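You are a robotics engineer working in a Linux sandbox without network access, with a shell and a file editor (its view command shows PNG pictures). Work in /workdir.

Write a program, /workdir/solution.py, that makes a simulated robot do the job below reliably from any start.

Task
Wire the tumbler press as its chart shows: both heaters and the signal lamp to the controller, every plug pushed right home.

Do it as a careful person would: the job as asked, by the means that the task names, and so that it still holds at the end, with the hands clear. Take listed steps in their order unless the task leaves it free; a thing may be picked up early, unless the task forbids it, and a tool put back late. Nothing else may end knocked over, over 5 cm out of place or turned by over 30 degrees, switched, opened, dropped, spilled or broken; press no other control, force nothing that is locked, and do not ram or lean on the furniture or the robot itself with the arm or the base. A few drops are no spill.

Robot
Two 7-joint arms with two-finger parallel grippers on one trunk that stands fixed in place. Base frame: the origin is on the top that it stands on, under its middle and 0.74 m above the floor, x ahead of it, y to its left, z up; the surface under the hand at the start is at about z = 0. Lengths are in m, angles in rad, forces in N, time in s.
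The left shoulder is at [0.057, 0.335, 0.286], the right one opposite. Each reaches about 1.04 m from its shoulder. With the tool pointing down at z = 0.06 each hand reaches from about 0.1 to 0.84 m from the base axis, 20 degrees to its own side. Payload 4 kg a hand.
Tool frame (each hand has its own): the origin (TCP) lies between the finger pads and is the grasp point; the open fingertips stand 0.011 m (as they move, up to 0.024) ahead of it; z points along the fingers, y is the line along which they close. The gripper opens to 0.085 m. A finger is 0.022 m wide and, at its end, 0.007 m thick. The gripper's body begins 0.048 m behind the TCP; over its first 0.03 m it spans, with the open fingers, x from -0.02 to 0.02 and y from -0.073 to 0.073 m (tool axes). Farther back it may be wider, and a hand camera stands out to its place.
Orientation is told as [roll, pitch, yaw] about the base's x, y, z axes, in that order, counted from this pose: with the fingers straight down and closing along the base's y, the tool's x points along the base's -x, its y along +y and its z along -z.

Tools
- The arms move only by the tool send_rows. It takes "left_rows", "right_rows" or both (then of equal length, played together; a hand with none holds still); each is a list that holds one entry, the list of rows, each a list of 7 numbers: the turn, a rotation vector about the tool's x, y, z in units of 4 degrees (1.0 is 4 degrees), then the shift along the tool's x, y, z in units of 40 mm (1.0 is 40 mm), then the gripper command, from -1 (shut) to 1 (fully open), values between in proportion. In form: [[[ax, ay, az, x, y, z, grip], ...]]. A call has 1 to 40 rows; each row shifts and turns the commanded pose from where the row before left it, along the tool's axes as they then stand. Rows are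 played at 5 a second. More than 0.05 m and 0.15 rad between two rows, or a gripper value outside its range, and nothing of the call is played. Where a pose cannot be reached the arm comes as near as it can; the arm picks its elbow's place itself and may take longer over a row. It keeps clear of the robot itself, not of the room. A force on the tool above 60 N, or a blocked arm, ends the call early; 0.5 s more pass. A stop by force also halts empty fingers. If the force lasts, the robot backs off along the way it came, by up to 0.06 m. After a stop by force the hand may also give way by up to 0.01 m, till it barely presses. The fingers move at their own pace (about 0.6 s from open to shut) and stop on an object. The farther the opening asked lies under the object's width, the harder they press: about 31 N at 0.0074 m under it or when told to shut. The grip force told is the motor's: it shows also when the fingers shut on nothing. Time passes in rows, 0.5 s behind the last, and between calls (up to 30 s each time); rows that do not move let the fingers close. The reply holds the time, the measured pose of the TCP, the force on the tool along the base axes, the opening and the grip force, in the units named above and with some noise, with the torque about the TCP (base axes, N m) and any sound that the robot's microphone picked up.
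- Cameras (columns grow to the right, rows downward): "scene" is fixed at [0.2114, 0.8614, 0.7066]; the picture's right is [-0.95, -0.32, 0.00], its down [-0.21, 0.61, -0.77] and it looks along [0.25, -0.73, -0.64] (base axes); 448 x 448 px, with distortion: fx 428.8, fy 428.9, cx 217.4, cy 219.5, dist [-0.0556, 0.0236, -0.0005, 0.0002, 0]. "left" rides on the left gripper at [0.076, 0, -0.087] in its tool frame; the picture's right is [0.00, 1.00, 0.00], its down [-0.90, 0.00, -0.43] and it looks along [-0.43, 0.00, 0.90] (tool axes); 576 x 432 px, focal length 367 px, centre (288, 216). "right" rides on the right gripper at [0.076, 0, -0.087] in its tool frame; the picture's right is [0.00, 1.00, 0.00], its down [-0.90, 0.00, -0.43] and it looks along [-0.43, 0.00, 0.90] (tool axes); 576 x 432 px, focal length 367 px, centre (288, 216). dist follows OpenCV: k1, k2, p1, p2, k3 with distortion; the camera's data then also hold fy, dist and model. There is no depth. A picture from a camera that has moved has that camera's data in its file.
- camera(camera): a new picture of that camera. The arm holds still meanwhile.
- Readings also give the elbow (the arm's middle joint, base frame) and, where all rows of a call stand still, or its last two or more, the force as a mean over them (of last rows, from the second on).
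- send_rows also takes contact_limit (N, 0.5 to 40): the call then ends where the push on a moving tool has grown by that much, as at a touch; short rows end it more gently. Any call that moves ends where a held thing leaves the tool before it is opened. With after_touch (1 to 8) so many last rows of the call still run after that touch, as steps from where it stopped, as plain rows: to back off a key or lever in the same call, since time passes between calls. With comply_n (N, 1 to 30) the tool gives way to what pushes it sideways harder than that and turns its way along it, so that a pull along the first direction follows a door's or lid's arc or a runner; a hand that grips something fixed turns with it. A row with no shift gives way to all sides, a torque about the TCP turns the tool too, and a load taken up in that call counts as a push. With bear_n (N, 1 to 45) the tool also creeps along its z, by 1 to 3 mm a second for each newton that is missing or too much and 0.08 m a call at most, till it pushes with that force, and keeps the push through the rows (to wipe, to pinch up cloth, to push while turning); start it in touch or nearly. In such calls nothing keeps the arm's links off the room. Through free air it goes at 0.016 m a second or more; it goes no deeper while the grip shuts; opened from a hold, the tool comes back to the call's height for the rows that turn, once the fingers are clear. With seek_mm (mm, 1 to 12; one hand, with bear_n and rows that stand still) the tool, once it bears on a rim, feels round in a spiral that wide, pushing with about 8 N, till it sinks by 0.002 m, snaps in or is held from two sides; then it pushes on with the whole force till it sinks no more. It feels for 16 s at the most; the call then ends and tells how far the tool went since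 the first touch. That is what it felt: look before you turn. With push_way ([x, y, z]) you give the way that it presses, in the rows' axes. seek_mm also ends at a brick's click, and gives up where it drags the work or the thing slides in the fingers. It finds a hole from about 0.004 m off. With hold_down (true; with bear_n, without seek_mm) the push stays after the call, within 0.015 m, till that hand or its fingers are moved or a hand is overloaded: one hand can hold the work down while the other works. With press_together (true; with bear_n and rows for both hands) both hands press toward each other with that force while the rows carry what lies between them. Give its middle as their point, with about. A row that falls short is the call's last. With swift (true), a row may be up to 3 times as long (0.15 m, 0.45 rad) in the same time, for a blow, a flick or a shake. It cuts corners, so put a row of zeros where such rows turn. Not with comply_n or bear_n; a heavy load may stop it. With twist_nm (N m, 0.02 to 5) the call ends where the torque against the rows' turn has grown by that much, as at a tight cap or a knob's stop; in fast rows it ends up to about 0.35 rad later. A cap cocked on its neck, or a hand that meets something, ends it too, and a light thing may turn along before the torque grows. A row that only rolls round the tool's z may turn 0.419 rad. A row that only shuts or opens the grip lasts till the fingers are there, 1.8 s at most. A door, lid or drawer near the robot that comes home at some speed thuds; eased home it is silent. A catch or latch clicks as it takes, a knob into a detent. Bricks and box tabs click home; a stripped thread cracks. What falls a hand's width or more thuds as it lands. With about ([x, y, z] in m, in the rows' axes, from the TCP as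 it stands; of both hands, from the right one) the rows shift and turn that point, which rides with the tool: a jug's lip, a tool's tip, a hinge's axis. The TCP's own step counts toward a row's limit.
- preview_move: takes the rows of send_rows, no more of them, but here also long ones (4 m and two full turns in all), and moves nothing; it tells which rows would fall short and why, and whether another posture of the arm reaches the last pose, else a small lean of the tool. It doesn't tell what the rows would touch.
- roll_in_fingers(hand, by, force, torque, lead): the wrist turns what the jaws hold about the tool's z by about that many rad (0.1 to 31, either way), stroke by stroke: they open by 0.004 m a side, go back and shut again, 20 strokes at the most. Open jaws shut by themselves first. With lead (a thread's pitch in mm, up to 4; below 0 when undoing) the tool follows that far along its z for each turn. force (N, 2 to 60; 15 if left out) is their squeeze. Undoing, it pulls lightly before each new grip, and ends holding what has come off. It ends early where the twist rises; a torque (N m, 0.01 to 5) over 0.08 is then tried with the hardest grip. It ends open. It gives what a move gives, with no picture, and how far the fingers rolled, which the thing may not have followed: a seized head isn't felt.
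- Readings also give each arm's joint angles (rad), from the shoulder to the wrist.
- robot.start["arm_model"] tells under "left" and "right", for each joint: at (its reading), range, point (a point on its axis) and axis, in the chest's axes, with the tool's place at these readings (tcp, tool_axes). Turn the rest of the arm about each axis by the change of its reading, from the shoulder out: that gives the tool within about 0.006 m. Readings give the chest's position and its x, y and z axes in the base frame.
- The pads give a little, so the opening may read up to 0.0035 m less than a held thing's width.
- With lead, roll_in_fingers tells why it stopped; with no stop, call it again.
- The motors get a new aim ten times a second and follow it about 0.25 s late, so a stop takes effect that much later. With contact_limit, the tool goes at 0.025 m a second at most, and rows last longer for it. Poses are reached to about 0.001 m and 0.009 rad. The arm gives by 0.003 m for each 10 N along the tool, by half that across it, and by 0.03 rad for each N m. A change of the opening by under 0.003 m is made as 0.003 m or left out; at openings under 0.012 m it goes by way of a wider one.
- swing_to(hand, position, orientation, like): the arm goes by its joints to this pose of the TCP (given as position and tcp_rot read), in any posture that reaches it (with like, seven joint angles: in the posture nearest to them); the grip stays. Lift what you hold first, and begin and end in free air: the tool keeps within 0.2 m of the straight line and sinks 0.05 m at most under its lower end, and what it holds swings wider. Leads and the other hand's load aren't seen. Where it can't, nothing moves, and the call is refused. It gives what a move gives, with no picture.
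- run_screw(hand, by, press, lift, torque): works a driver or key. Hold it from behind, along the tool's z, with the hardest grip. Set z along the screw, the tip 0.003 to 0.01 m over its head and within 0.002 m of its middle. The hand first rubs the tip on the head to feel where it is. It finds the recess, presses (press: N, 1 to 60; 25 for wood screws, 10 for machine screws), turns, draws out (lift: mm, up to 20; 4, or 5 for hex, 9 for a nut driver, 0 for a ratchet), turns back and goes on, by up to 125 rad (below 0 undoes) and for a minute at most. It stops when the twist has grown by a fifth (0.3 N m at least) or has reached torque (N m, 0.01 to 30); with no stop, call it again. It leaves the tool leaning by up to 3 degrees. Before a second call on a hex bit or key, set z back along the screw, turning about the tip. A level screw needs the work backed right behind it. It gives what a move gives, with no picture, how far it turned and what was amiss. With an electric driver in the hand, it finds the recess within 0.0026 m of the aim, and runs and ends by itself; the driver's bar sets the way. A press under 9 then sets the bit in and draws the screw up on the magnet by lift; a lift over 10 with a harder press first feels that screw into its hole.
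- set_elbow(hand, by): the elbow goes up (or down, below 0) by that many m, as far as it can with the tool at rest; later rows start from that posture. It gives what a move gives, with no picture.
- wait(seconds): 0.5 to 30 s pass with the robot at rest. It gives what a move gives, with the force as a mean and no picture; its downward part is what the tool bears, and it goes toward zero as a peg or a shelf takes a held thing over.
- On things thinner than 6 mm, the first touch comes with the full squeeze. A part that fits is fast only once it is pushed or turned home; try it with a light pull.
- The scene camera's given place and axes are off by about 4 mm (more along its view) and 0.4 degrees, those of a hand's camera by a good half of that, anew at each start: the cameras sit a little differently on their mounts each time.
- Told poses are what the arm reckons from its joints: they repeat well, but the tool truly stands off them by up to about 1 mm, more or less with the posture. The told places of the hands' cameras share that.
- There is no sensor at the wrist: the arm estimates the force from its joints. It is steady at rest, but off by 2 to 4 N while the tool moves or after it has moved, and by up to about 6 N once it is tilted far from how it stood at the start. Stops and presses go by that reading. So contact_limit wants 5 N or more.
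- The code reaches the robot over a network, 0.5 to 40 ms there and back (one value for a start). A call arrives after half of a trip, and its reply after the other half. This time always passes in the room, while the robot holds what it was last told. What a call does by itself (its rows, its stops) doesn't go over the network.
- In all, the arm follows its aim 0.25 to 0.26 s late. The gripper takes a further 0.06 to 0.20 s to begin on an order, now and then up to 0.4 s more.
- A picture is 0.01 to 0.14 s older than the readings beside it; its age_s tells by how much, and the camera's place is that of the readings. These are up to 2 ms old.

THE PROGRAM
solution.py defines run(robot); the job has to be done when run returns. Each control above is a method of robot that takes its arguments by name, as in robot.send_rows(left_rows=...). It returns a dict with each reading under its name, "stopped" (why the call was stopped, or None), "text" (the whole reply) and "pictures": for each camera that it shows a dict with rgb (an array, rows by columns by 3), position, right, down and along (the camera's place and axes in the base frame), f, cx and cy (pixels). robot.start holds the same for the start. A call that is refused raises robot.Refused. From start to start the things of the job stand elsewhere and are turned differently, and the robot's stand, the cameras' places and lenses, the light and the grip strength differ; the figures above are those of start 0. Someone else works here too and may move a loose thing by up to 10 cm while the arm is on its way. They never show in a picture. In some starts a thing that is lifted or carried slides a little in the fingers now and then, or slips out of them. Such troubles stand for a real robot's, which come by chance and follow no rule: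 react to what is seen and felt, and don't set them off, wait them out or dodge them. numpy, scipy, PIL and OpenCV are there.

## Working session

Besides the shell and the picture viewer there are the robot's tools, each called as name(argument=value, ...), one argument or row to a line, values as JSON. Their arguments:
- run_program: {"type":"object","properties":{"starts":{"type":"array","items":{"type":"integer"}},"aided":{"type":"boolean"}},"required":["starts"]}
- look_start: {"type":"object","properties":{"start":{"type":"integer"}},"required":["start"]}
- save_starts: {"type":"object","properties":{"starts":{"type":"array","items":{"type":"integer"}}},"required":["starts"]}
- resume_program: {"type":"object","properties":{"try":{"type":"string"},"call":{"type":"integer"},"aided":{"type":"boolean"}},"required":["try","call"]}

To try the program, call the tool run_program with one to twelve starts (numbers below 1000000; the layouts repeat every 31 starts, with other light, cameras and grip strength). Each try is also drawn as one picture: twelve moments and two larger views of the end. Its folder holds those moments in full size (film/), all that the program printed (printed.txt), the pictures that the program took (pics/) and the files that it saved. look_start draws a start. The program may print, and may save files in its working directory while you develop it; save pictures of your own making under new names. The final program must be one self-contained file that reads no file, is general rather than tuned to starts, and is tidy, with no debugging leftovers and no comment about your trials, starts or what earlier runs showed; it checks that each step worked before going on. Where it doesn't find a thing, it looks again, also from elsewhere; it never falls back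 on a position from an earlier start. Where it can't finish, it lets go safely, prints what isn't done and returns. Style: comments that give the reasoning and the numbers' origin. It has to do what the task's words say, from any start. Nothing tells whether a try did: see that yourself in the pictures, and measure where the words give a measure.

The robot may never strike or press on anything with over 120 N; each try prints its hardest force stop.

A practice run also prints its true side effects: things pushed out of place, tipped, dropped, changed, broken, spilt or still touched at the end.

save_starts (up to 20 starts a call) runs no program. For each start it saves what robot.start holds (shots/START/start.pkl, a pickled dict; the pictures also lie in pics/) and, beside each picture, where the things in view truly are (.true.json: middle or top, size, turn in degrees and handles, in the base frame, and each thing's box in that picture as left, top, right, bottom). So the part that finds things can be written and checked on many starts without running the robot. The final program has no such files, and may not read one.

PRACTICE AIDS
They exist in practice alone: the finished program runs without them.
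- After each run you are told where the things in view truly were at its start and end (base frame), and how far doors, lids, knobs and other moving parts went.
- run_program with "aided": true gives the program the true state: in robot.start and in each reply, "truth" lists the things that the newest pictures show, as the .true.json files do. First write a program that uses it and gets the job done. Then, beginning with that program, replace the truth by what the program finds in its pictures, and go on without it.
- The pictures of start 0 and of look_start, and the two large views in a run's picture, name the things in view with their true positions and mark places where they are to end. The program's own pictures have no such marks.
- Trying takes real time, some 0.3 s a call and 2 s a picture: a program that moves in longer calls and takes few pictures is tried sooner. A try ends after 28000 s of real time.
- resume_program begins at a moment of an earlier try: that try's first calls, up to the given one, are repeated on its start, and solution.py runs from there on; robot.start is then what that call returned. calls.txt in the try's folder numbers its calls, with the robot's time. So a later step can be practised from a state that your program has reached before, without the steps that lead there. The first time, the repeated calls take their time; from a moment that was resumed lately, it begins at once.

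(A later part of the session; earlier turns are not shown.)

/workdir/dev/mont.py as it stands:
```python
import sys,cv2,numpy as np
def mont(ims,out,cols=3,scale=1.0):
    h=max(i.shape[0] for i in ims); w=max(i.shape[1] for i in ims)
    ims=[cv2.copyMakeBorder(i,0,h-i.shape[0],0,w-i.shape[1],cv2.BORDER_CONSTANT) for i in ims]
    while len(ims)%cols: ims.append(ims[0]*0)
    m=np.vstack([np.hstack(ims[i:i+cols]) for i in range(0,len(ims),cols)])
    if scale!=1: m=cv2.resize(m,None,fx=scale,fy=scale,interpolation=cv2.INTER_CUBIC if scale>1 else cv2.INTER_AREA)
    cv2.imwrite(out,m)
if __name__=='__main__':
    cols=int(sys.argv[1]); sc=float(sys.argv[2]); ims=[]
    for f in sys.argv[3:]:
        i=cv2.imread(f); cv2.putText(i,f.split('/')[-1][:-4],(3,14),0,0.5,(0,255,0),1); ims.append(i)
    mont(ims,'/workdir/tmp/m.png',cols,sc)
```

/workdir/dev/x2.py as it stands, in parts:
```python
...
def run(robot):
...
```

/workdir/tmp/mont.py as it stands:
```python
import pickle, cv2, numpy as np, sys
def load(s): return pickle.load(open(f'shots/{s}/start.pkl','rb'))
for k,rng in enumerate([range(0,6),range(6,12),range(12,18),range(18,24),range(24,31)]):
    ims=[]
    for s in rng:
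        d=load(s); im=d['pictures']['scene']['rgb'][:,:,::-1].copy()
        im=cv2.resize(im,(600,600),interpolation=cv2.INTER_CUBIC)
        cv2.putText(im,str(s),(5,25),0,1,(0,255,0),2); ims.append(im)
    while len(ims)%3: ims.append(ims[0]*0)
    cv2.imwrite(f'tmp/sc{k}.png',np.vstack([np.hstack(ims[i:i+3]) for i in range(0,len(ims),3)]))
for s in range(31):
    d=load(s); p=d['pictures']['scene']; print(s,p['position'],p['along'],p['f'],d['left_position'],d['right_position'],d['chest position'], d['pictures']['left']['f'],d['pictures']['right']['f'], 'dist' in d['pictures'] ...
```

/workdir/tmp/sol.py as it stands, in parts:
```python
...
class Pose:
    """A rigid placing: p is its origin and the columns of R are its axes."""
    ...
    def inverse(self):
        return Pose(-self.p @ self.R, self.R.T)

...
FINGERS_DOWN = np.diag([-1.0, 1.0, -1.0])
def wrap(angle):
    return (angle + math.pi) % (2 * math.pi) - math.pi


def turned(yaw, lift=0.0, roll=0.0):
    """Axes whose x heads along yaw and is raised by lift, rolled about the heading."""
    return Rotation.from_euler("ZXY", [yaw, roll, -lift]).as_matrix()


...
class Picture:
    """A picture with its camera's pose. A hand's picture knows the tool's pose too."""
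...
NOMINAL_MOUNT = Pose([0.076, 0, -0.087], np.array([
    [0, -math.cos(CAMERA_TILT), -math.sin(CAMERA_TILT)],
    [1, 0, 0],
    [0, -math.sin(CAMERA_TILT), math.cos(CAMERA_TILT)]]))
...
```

run_program(
  starts=[6],
  aided=true,
)

```text
start 6: the program ran to its end; ended at 154 s after 131 calls; force stops 0; side effects: none; picture: runs/011_start6/film.png
truly, at the start (base frame, m): heater lead middle [0.621, -0.225, 0.004]; heater plug middle [0.788, -0.31, 0.008], turned -119.0 degrees; heater plug middle [0.449, -0.153, 0.008], turned 70.0 degrees; probe lead middle [0.505, -0.184, 0.003]; probe plug middle [0.638, -0.318, 0.006], turned -136.0 degrees; probe plug middle [0.373, -0.048, 0.006], turned 45.0 degrees; lamp lead middle [0.443, -0.002, 0.004]; lamp plug middle [0.579, -0.13, 0.006], turned -133.0 degrees; lamp plug middle [0.31, 0.13, 0.008], turned 44.0 degrees; heater lead middle [0.28, 0.174, 0.005]; heater plug middle [0.374, 0.013, 0.008], turned -150.0 degrees; heater plug middle [0.181, 0.332, 0.008], turned 31.0 degrees; probe lead middle [0.273, 0.126, 0.003]; probe plug middle [0.437, 0.035, 0.006], turned -126.0 degrees; probe plug middle [0.108, 0.215, 0.006], turned 61.0 degrees
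truly, at the end (base frame, m): heater lead middle [0.621, -0.225, 0.004]; heater plug middle [0.788, -0.31, 0.008], turned -119.0 degrees; heater plug middle [0.449, -0.153, 0.008], turned 70.0 degrees; probe lead middle [0.505, -0.184, 0.003]; probe plug middle [0.637, -0.319, 0.007], turned -136.0 degrees; probe plug middle [0.375, -0.046, 0.006], turned 43.0 degrees; lamp lead middle [0.452, 0.003, 0.004]; lamp plug middle [0.579, -0.13, 0.006], turned -133.0 degrees; lamp plug middle [0.31, 0.114, 0.008], turned 59.0 degrees; heater lead middle [0.382, 0.054, 0.013]; heater plug middle [0.378, -0.083, 0.044], turned 137.0 degrees; heater plug middle [0.297, 0.207, 0.008], turned 28.0 degrees; probe lead middle [0.3, 0.094, 0.008]; probe plug middle [0.354, -0.046, 0.01], turned 150.0 degrees; probe plug middle [0.145, 0.192, 0.007], turned 65.0 degrees
 | calls 131 t 153.6 cpu 2
```

```bash
cd /workdir && cut -c1-200 runs/011_start6/dbg.txt
```

```text
[31 t46] None [-0.0484  0.6659 -0.3247] [ 0.8488 -0.4238  2.6   ]
[33 t48] w 0.0156 40.1 [ 0.9193 -0.0702  2.6   ] ('heat', array([0.0771, 0.1203, 0.008 ]), -105, 90) [0.0781 0.1206 0.0077]
[35 t49] ('heat', array([0.0771, 0.1189, 0.064 ]), -105, 90) [0.0782 0.1201 0.0635]
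[41 t56] pre 0.005 0 front [13.9  4.7 -0.2] F [-0.4 -2.3  0.1] T [0.21 0.02 0.08] pitch 0.3 w 0.0156
[42 t58]    >> send_rows ["stopped in row 5 (right hand): the force on the tool changed by as much as was asked; the commanded pose now lies on the row's line, as far along as the tool got"]
[42 t58]   probe front [9.2 4.6 0.5] F [ 0.9 -1.6  2.1] T [ 0.13 -0.13  0.09] pitch -0.3 w 0.0156
[47 t63] pre 0 0.004 front [14.4  0.7  3.6] F [-1.1 -0.6  1.1] T [-0.07 -0.24 -0.01] pitch -0.2 w 0.0156
[48 t64]    >> send_rows ["stopped in row 6 (right hand): the force on the tool changed by as much as was asked; the commanded pose now lies on the row's line, as far along as the tool got"]
[48 t64]   probe front [ 9.  -0.4  4.5] F [ 0.1 -1.9  0.7] T [ 0.11 -0.36  0.  ] pitch -0.5 w 0.0156
[53 t69] pre 0 -0.003 front [13.6 -0.1 -3.1] F [-0.4 -1.3  1.3] T [ 0.06 -0.06  0.  ] pitch -0.2 w 0.0156
[54 t71]    >> send_rows ["stopped in row 5 (right hand): the force on the tool changed by as much as was asked; the commanded pose now lies on the row's line, as far along as the tool got"]
[54 t71]   probe front [ 7.9 -0.8 -0.7] F [-0.6 -0.8  4.5] T [ 0.06 -0.1   0.02] pitch -0.1 w 0.0156
[59 t75] pre 0 0 front [13.8 -0.1  0.8] F [0.8 1.1 0. ] T [-0.23  0.15  0.12] pitch 0.2 w 0.0156
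[61 t76]  0 front [11.8 -0.4  0.2] F [ 1.1  0.4 -0.3] T [-0.13  0.22  0.06] pitch 0.2 w 0.0156
[62 t78]  1 front [ 9.2 -0.1 -0.2] F [ 1.4 -0.3 -0.5] T [0.06 0.21 0.06] pitch 0.2 w 0.0156
[63 t79]  2 front [ 8.3 -0.9 -0.5] F [ 3.5 -1.6 -2.2] T [-0.06  0.06  0.11] pitch -0.2 w 0.0156
[64 t80]  3 front [ 7.8 -0.8 -0.5] F [ 5.5 -2.1 -2.6] T [-0.01  0.01  0.12] pitch -0.5 w 0.0156
[65 t81]  4 front [ 6.7 -0.9 -0.4] F [ 6.8 -1.1 -3.3] T [-0.04 -0.08  0.09] pitch -0.7 w 0.0156
[66 t82]  5 front [ 6.3 -0.8 -0.4] F [ 8.3 -1.3 -4.4] T [ 0.   -0.17  0.09] pitch -0.9 w 0.0156
[67 t83]  6 front [ 5.2 -0.9 -0.3] F [10.1 -0.6 -3.5] T [ 0.02 -0.11  0.08] pitch -1.0 w 0.0156
[68 t84]  7 front [ 4.6 -0.9 -0.3] F [12.2 -1.5 -5.7] T [-0.06 -0.28  0.12] pitch -1.3 w 0.0156
[69 t85]  8 front [ 4.2 -1.  -0.5] F [13.9 -1.6 -4.5] T [-0.07 -0.27  0.1 ] pitch -1.5 w 0.0156
[70 t86]  9 front [ 3.9 -0.9 -0.4] F [15.6 -0.8 -4.7] T [-0.06 -0.33  0.07] pitch -1.7 w 0.0156
[71 t88]    >> send_rows ['heard: snap']
[71 t88]  10 front [-0.5 -1.  -0.6] F [13.7  0.1 -3.4] T [-0.13 -0.24  0.11] pitch -1.4 w 0.0156
[72 t89]  11 front [-0.5 -0.9 -0.6] F [17.1 -0.6 -6.1] T [-0.13 -0.32  0.13] pitch -1.6 w 0.0156
[73 t90]  12 front [-0.5 -1.  -0.6] F [20.4  0.2 -5.6] T [-0.15 -0.33  0.12] pitch -1.9 w 0.0156
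[74 t91]  13 front [-0.5 -0.9 -0.6] F [22.6 -0.6 -6.3] T [-0.09 -0.36  0.12] pitch -2.1 w 0.0156
[75 t91] ('heat', array([0.0128, 0.0474, 0.045 ]), -180, 89)
[76 t93] open front [-0.4 -0.9 -0.6] F [1.1 0.4 1.6] T [-0.08  0.11  0.03] pitch -2.0 w 0.0244
[79 t96] ('heat', array([0.0128, 0.0474, 0.045 ]), -180, 89)
[86 t106] None [-0.6801 -0.8591  0.3753] [-0.4237 -0.9902  4.3   ]
[88 t108] w 0.0127 39.7 [-2.2619 -1.5569  6.    ] ('prob', array([0.1351, 0.0892, 0.011 ]), -78, 103) [0.136  0.0936 0.0063]
[90 t109] ('prob', array([0.1351, 0.0892, 0.065 ]), -78, 103) [0.1364 0.0941 0.0603]
[95 t116] pre 0.005 0 front [17.7  5.2  0. ] F [-0.4  0.1  1.6] T [ 0.04 -0.13  0.11] pitch 0.2 w 0.0127
[96 t118]    >> send_rows ["stopped in row 5 (right hand): the force on the tool changed by as much as was asked; the commanded pose now lies on the row's line, as far along as the tool got"]
[96 t118]   probe front [14.6  5.   1. ] F [0.9 0.5 1.6] T [-0.06 -0.16  0.11] pitch -0.7 w 0.0127
[101 t122] pre 0 0.004 front [18.   0.2  3.7] F [0.6 0.1 0.9] T [0.01 0.11 0.14] pitch 0.3 w 0.0127
[102 t124]    >> send_rows ["stopped in row 6 (right hand): the force on the tool changed by as much as was asked; the commanded pose now lies on the row's line, as far along as the tool got"]
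[102 t124]   probe front [14.6 -0.3  4.4] F [1.3 0.  0.6] T [0.06 0.11 0.13] pitch -0.7 w 0.0127
[105 t127] pre 0 -0.003 front [18.1  0.4 -2.8] F [-0.8  0.9  1.7] T [-0.16 -0.08  0.13] pitch 0.1 w 0.0127
[106 t129]    >> send_rows ["stopped in row 6 (right hand): the force on the tool changed by as much as was asked; the commanded pose now lies on the row's line, as far along as the tool got"]
[106 t129]   probe front [14.6  0.3 -2.1] F [ 0.5 -0.5  2.2] T [ 0.01 -0.11  0.11] pitch -0.2 w 0.0127
[111 t133] pre 0 0 front [18.3 -0.4  0.5] F [-0.4 -0.1  1.7] T [-0.01 -0.12  0.16] pitch 0.1 w 0.0127
[113 t134]  0 front [15.9  0.1 -0. ] F [ 0.7 -0.7  1. ] T [0.01 0.08 0.17] pitch 0.1 w 0.0127
[114 t136]  1 front [14.7  0.3 -0. ] F [ 0.3 -0.3  0.6] T [-0.04  0.01  0.15] pitch 0.1 w 0.0127
[115 t137]  2 front [14.4  0.1 -0. ] F [ 3.8  0.7 -0.8] T [-0.12 -0.09  0.16] pitch -0.2 w 0.0127
[116 t138]  3 front [14.4  0.1  0.1] F [ 6.6  0.9 -1.8] T [-0.14 -0.17  0.16] pitch -0.5 w 0.0127
[117 t139]  4 front [14.3  0.   0.2] F [ 9.8  1.2 -2.4] T [-0.11 -0.28  0.14] pitch -0.9 w 0.0127
[118 t140]  5 front [14.3 -0.   0.5] F [12.2  0.1 -1.7] T [-0.2  -0.3   0.17] pitch -1.3 w 0.0127
[119 t141]  6 front [14.4 -0.1  0.7] F [15.6  0.7 -3. ] T [-0.19 -0.4   0.15] pitch -1.5 w 0.0127
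[120 t142]  7 front [14.5 -0.1  0.8] F [18.   0.4 -3.5] T [-0.2  -0.48  0.16] pitch -1.9 w 0.0127
[121 t143]  8 front [14.1 -0.3  1.1] F [21.1  0.6 -4.8] T [-0.16 -0.57  0.12] pitch -2.2 w 0.0127
[122 t144]  9 front [14.1 -0.3  1.2] F [23.1  0.4 -5.1] T [-0.17 -0.59  0.15] pitch -2.5 w 0.0127
[123 t146]  10 front [14.3 -0.3  1.4] F [23.9  0.7 -3. ] T [-0.17 -0.55  0.16] pitch -2.8 w 0.0127
[124 t147]  11 front [14.4  0.1  1.5] F [24.3  0.4 -2.9] T [-0.23 -0.52  0.15] pitch -3.0 w 0.0127
[125 t148]  12 front [14.5  0.2  1.6] F [25.2 -0.7 -2.2] T [-0.25 -0.47  0.23] pitch -3.4 w 0.0127
[126 t149]  13 front [14.5  0.2  1.7] F [25.2 -1.3 -1.5] T [-0.28 -0.5   0.24] pitch -3.7 w 0.0127
[127 t149] ('prob', array([0.0234, 0.0977, 0.052 ]), -178, 100)
[128 t150] open front [-5.1 -0.5  2.6] F [5.9 0.6 2.7] T [-0.11 -0.29  0.22] pitch -0.7 w 0.0213
[131 t154] ('prob', array([0.0219, 0.092 , 0.01  ]), -165, 72)
```

```bash
cd /workdir && python3 dev/mont.py 4 0.8 $(ls runs/011_start6/pics/*right.png | tail -n 15 | head -n 14 | grep -v -e 024 -e 075)
```

```text
(no output)
```

View /workdir/tmp/m.png

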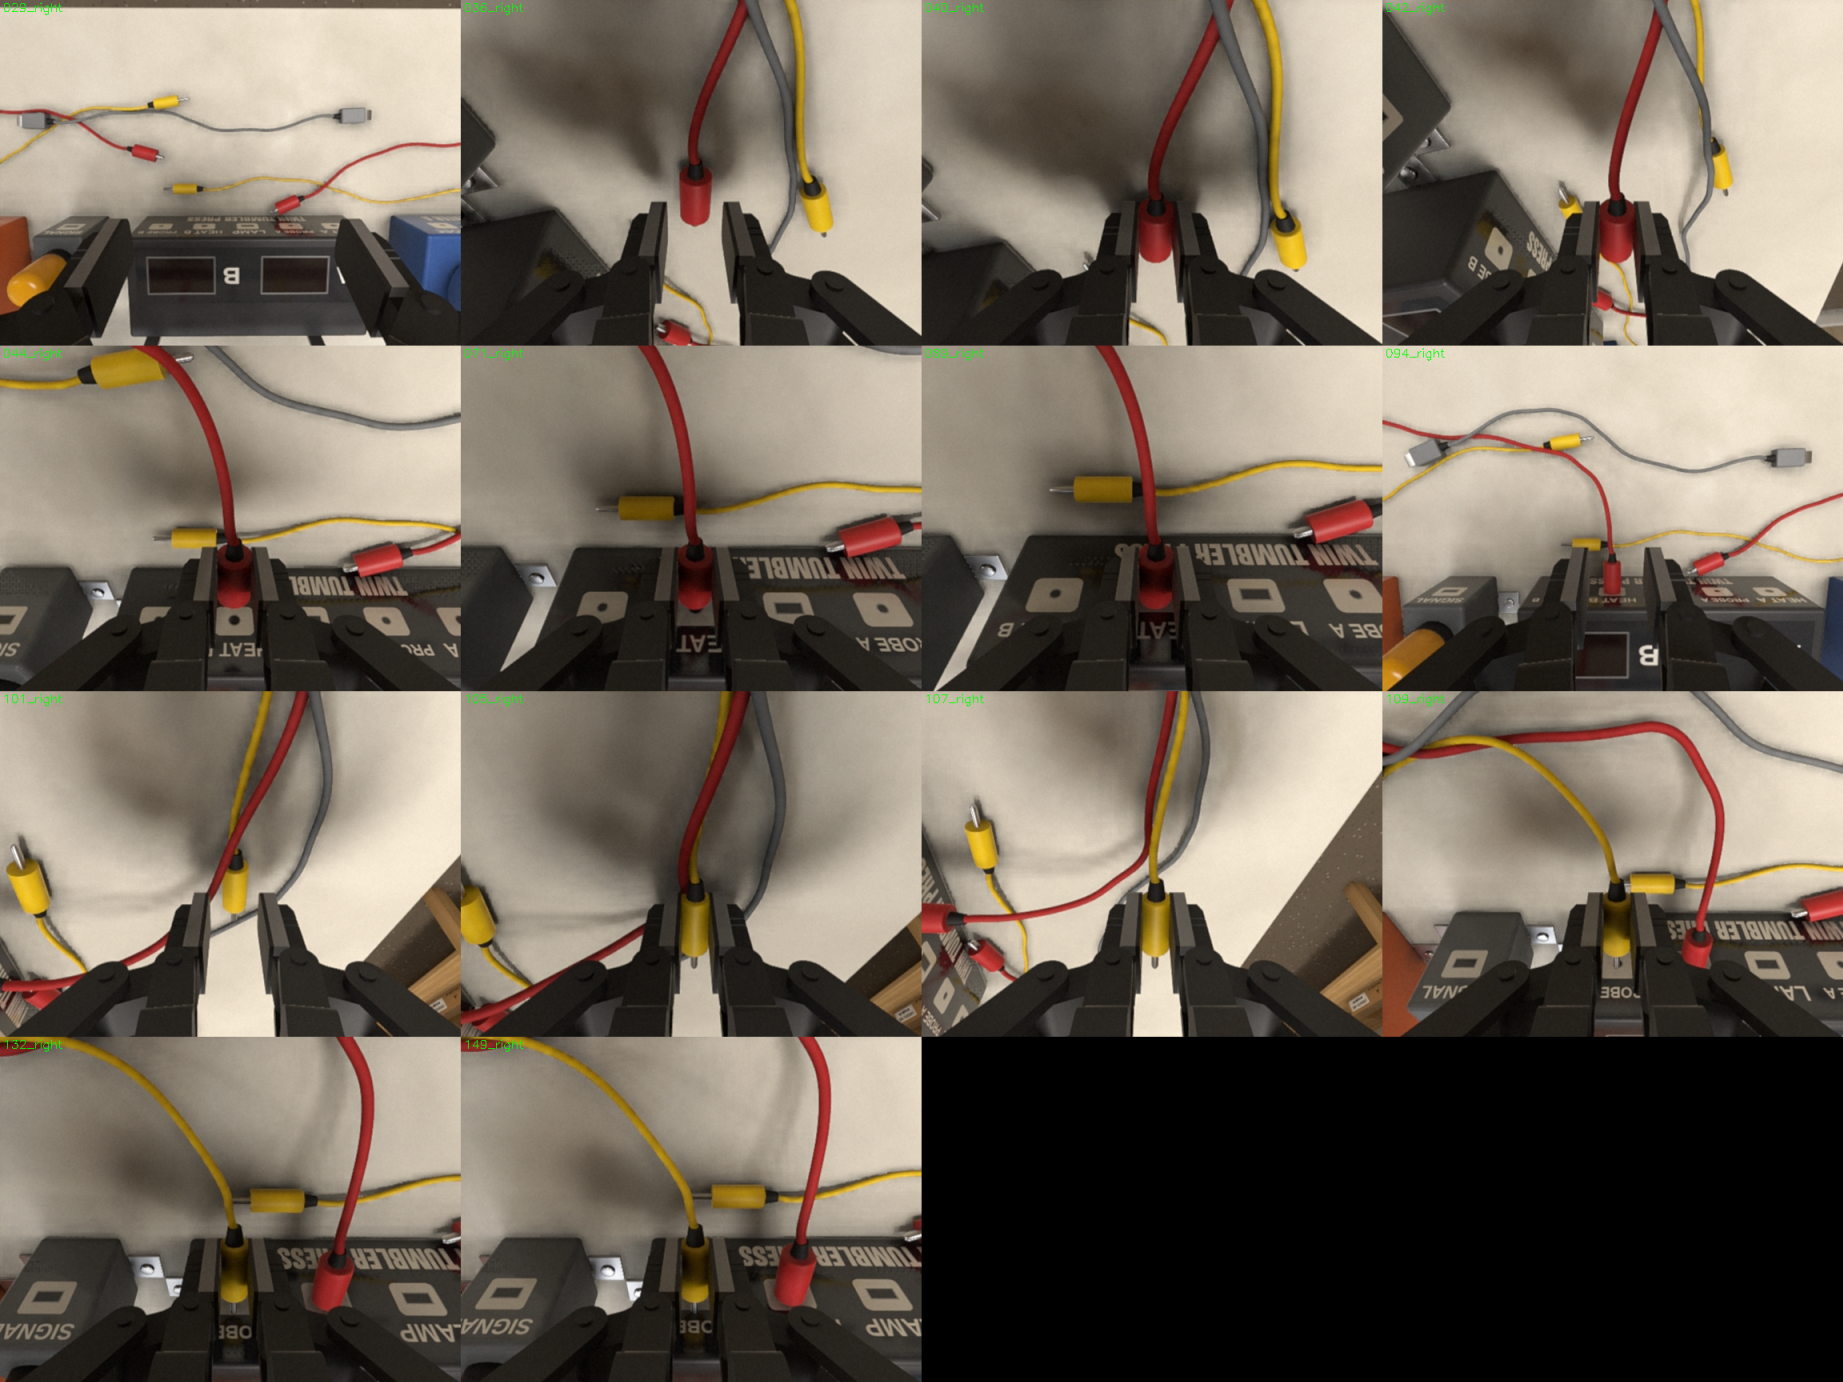

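```bash
cd /workdir
cat > tmp/h.py <<'E'
import sys,glob,pickle,math,time; sys.path[:0]=['/workdir/dev','/workdir/tmp']
import numpy as np,cv2
import sol; from sol import *
from mont import mont
np.set_printoptions(precision=4,suppress=True,linewidth=200)
def load(run):
    out=[]
    for l in pickle.load(open(glob.glob(f'/workdir/runs/{run}*/log.pkl')[0] if not run.endswith('.pkl') else run,'rb')):
        p=Picture(dict(rgb=l['rgb'],right=X,down=Y,along=Z,position=X,f=367.1,cx=288,cy=216),Pose(*l['cam']),Pose(*l['tool']),l['opening']); p.l=l; out.append(p)
    return out
def old():
    "survey pictures of the early runs"
    import cal
    E={0:[-3.47,-0.35,4.66,4.19,-0.77,-0.11,297.04,21.05,-45.04],1:[-0.26,0.17,-3.02,-6.76,-2.34,-4.26,473.2,-127.43,45.01],2:[2.08,-3.19,1.77,-0.75,3.26,-4.44,402.82,-56.29,45.02],3:[1.02,1.04,2.15,-2.19,-0.46,2.77,367.43,20.79,-45.06],4:[-1.97,-0.65,2.79,0.56,3.49,0.92,473.61,-127.68,44.95],5:[2.98,0.72,0.49,-2.26,1.6,-0.55,473.95,-127.29,44.9],6:[-3.2,0.34,3.55,0.5,0.95,2.04,403.,-126.82,45.01],7:[1.1,-0.44,-3.63,-1.93,-1.85,-0.6,403.42,-126.65,44.92],8:[0.08,1.23,0.38,0.76,2.24,2.23,403.76,-126.8,44.98]}
    R=[]
    for i,f in enumerate(sorted(glob.glob('/workdir/runs/00[78]*/log.pkl'))):
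        e=np.array(E[i]); fr=Pose([e[6]/1e3,e[7]/1e3,0],turned(math.radians(e[8]))); m=Pose(NOMINAL_MOUNT.p+e[:3]/1e3,NOMINAL_MOUNT.R@Rotation.from_rotvec(e[3:6]/1e3).as_matrix()); out=[]
        for l in pickle.load(open(f,'rb')):
            if l['name']!='survey': continue
            h=l['cam']; t=fr.inverse()@Pose(l['last'][h+'_position'],Rotation.from_euler('xyz',l['last'][h+'_tcp_rot']).as_matrix()@FINGERS_DOWN)
            p=Picture(l['pic'],t@m,t,0.085); p.l=dict(frame=(fr.p,fr.R),side=h,truth=[(t['name'][:4],fr.inverse()@np.array(t['centre']),round(math.degrees(wrap(math.radians(t['yaw']+90)-fr.heading))),t['tilt']) for t in l['truth'] if t['name'].endswith('plug')]); out.append(p)
        R.append(out)
    return R
def g8(a): return cv2.cvtColor(np.uint8(np.clip(a,0,1)*255),cv2.COLOR_GRAY2BGR)
E
cat > tmp/t.py <<'E'
from h import *
O=old(); P=load('011'); ims=[]
for p in (O[7][1],O[5][1],O[3][1],P[9],P[18]):
    rgb=cv2.GaussianBlur(p.rgb.astype(np.float32),(0,0),1.0); lum=rgb.mean(2); tab=np.median(rgb[lum>np.percentile(lum[:260],40)],0)
    rel=rgb/tab; r,g,b=cv2.split(rel); L=rel.mean(2); k=int(0.024*367/p.camera.p[2])|1
    bg=cv2.morphologyEx(cv2.GaussianBlur(L,(0,0),1.5),cv2.MORPH_CLOSE,cv2.getStructuringElement(2,(k,k)))
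    ims+=[p.rgb[:300,:,::-1],g8(0.5+(b-r)/(b+r+0.05)*6)[:300],g8(L/bg)[:300]]
mont(ims,'tmp/m.png',3,1)
E
python3 tmp/t.py
```

```text
(no output)
```

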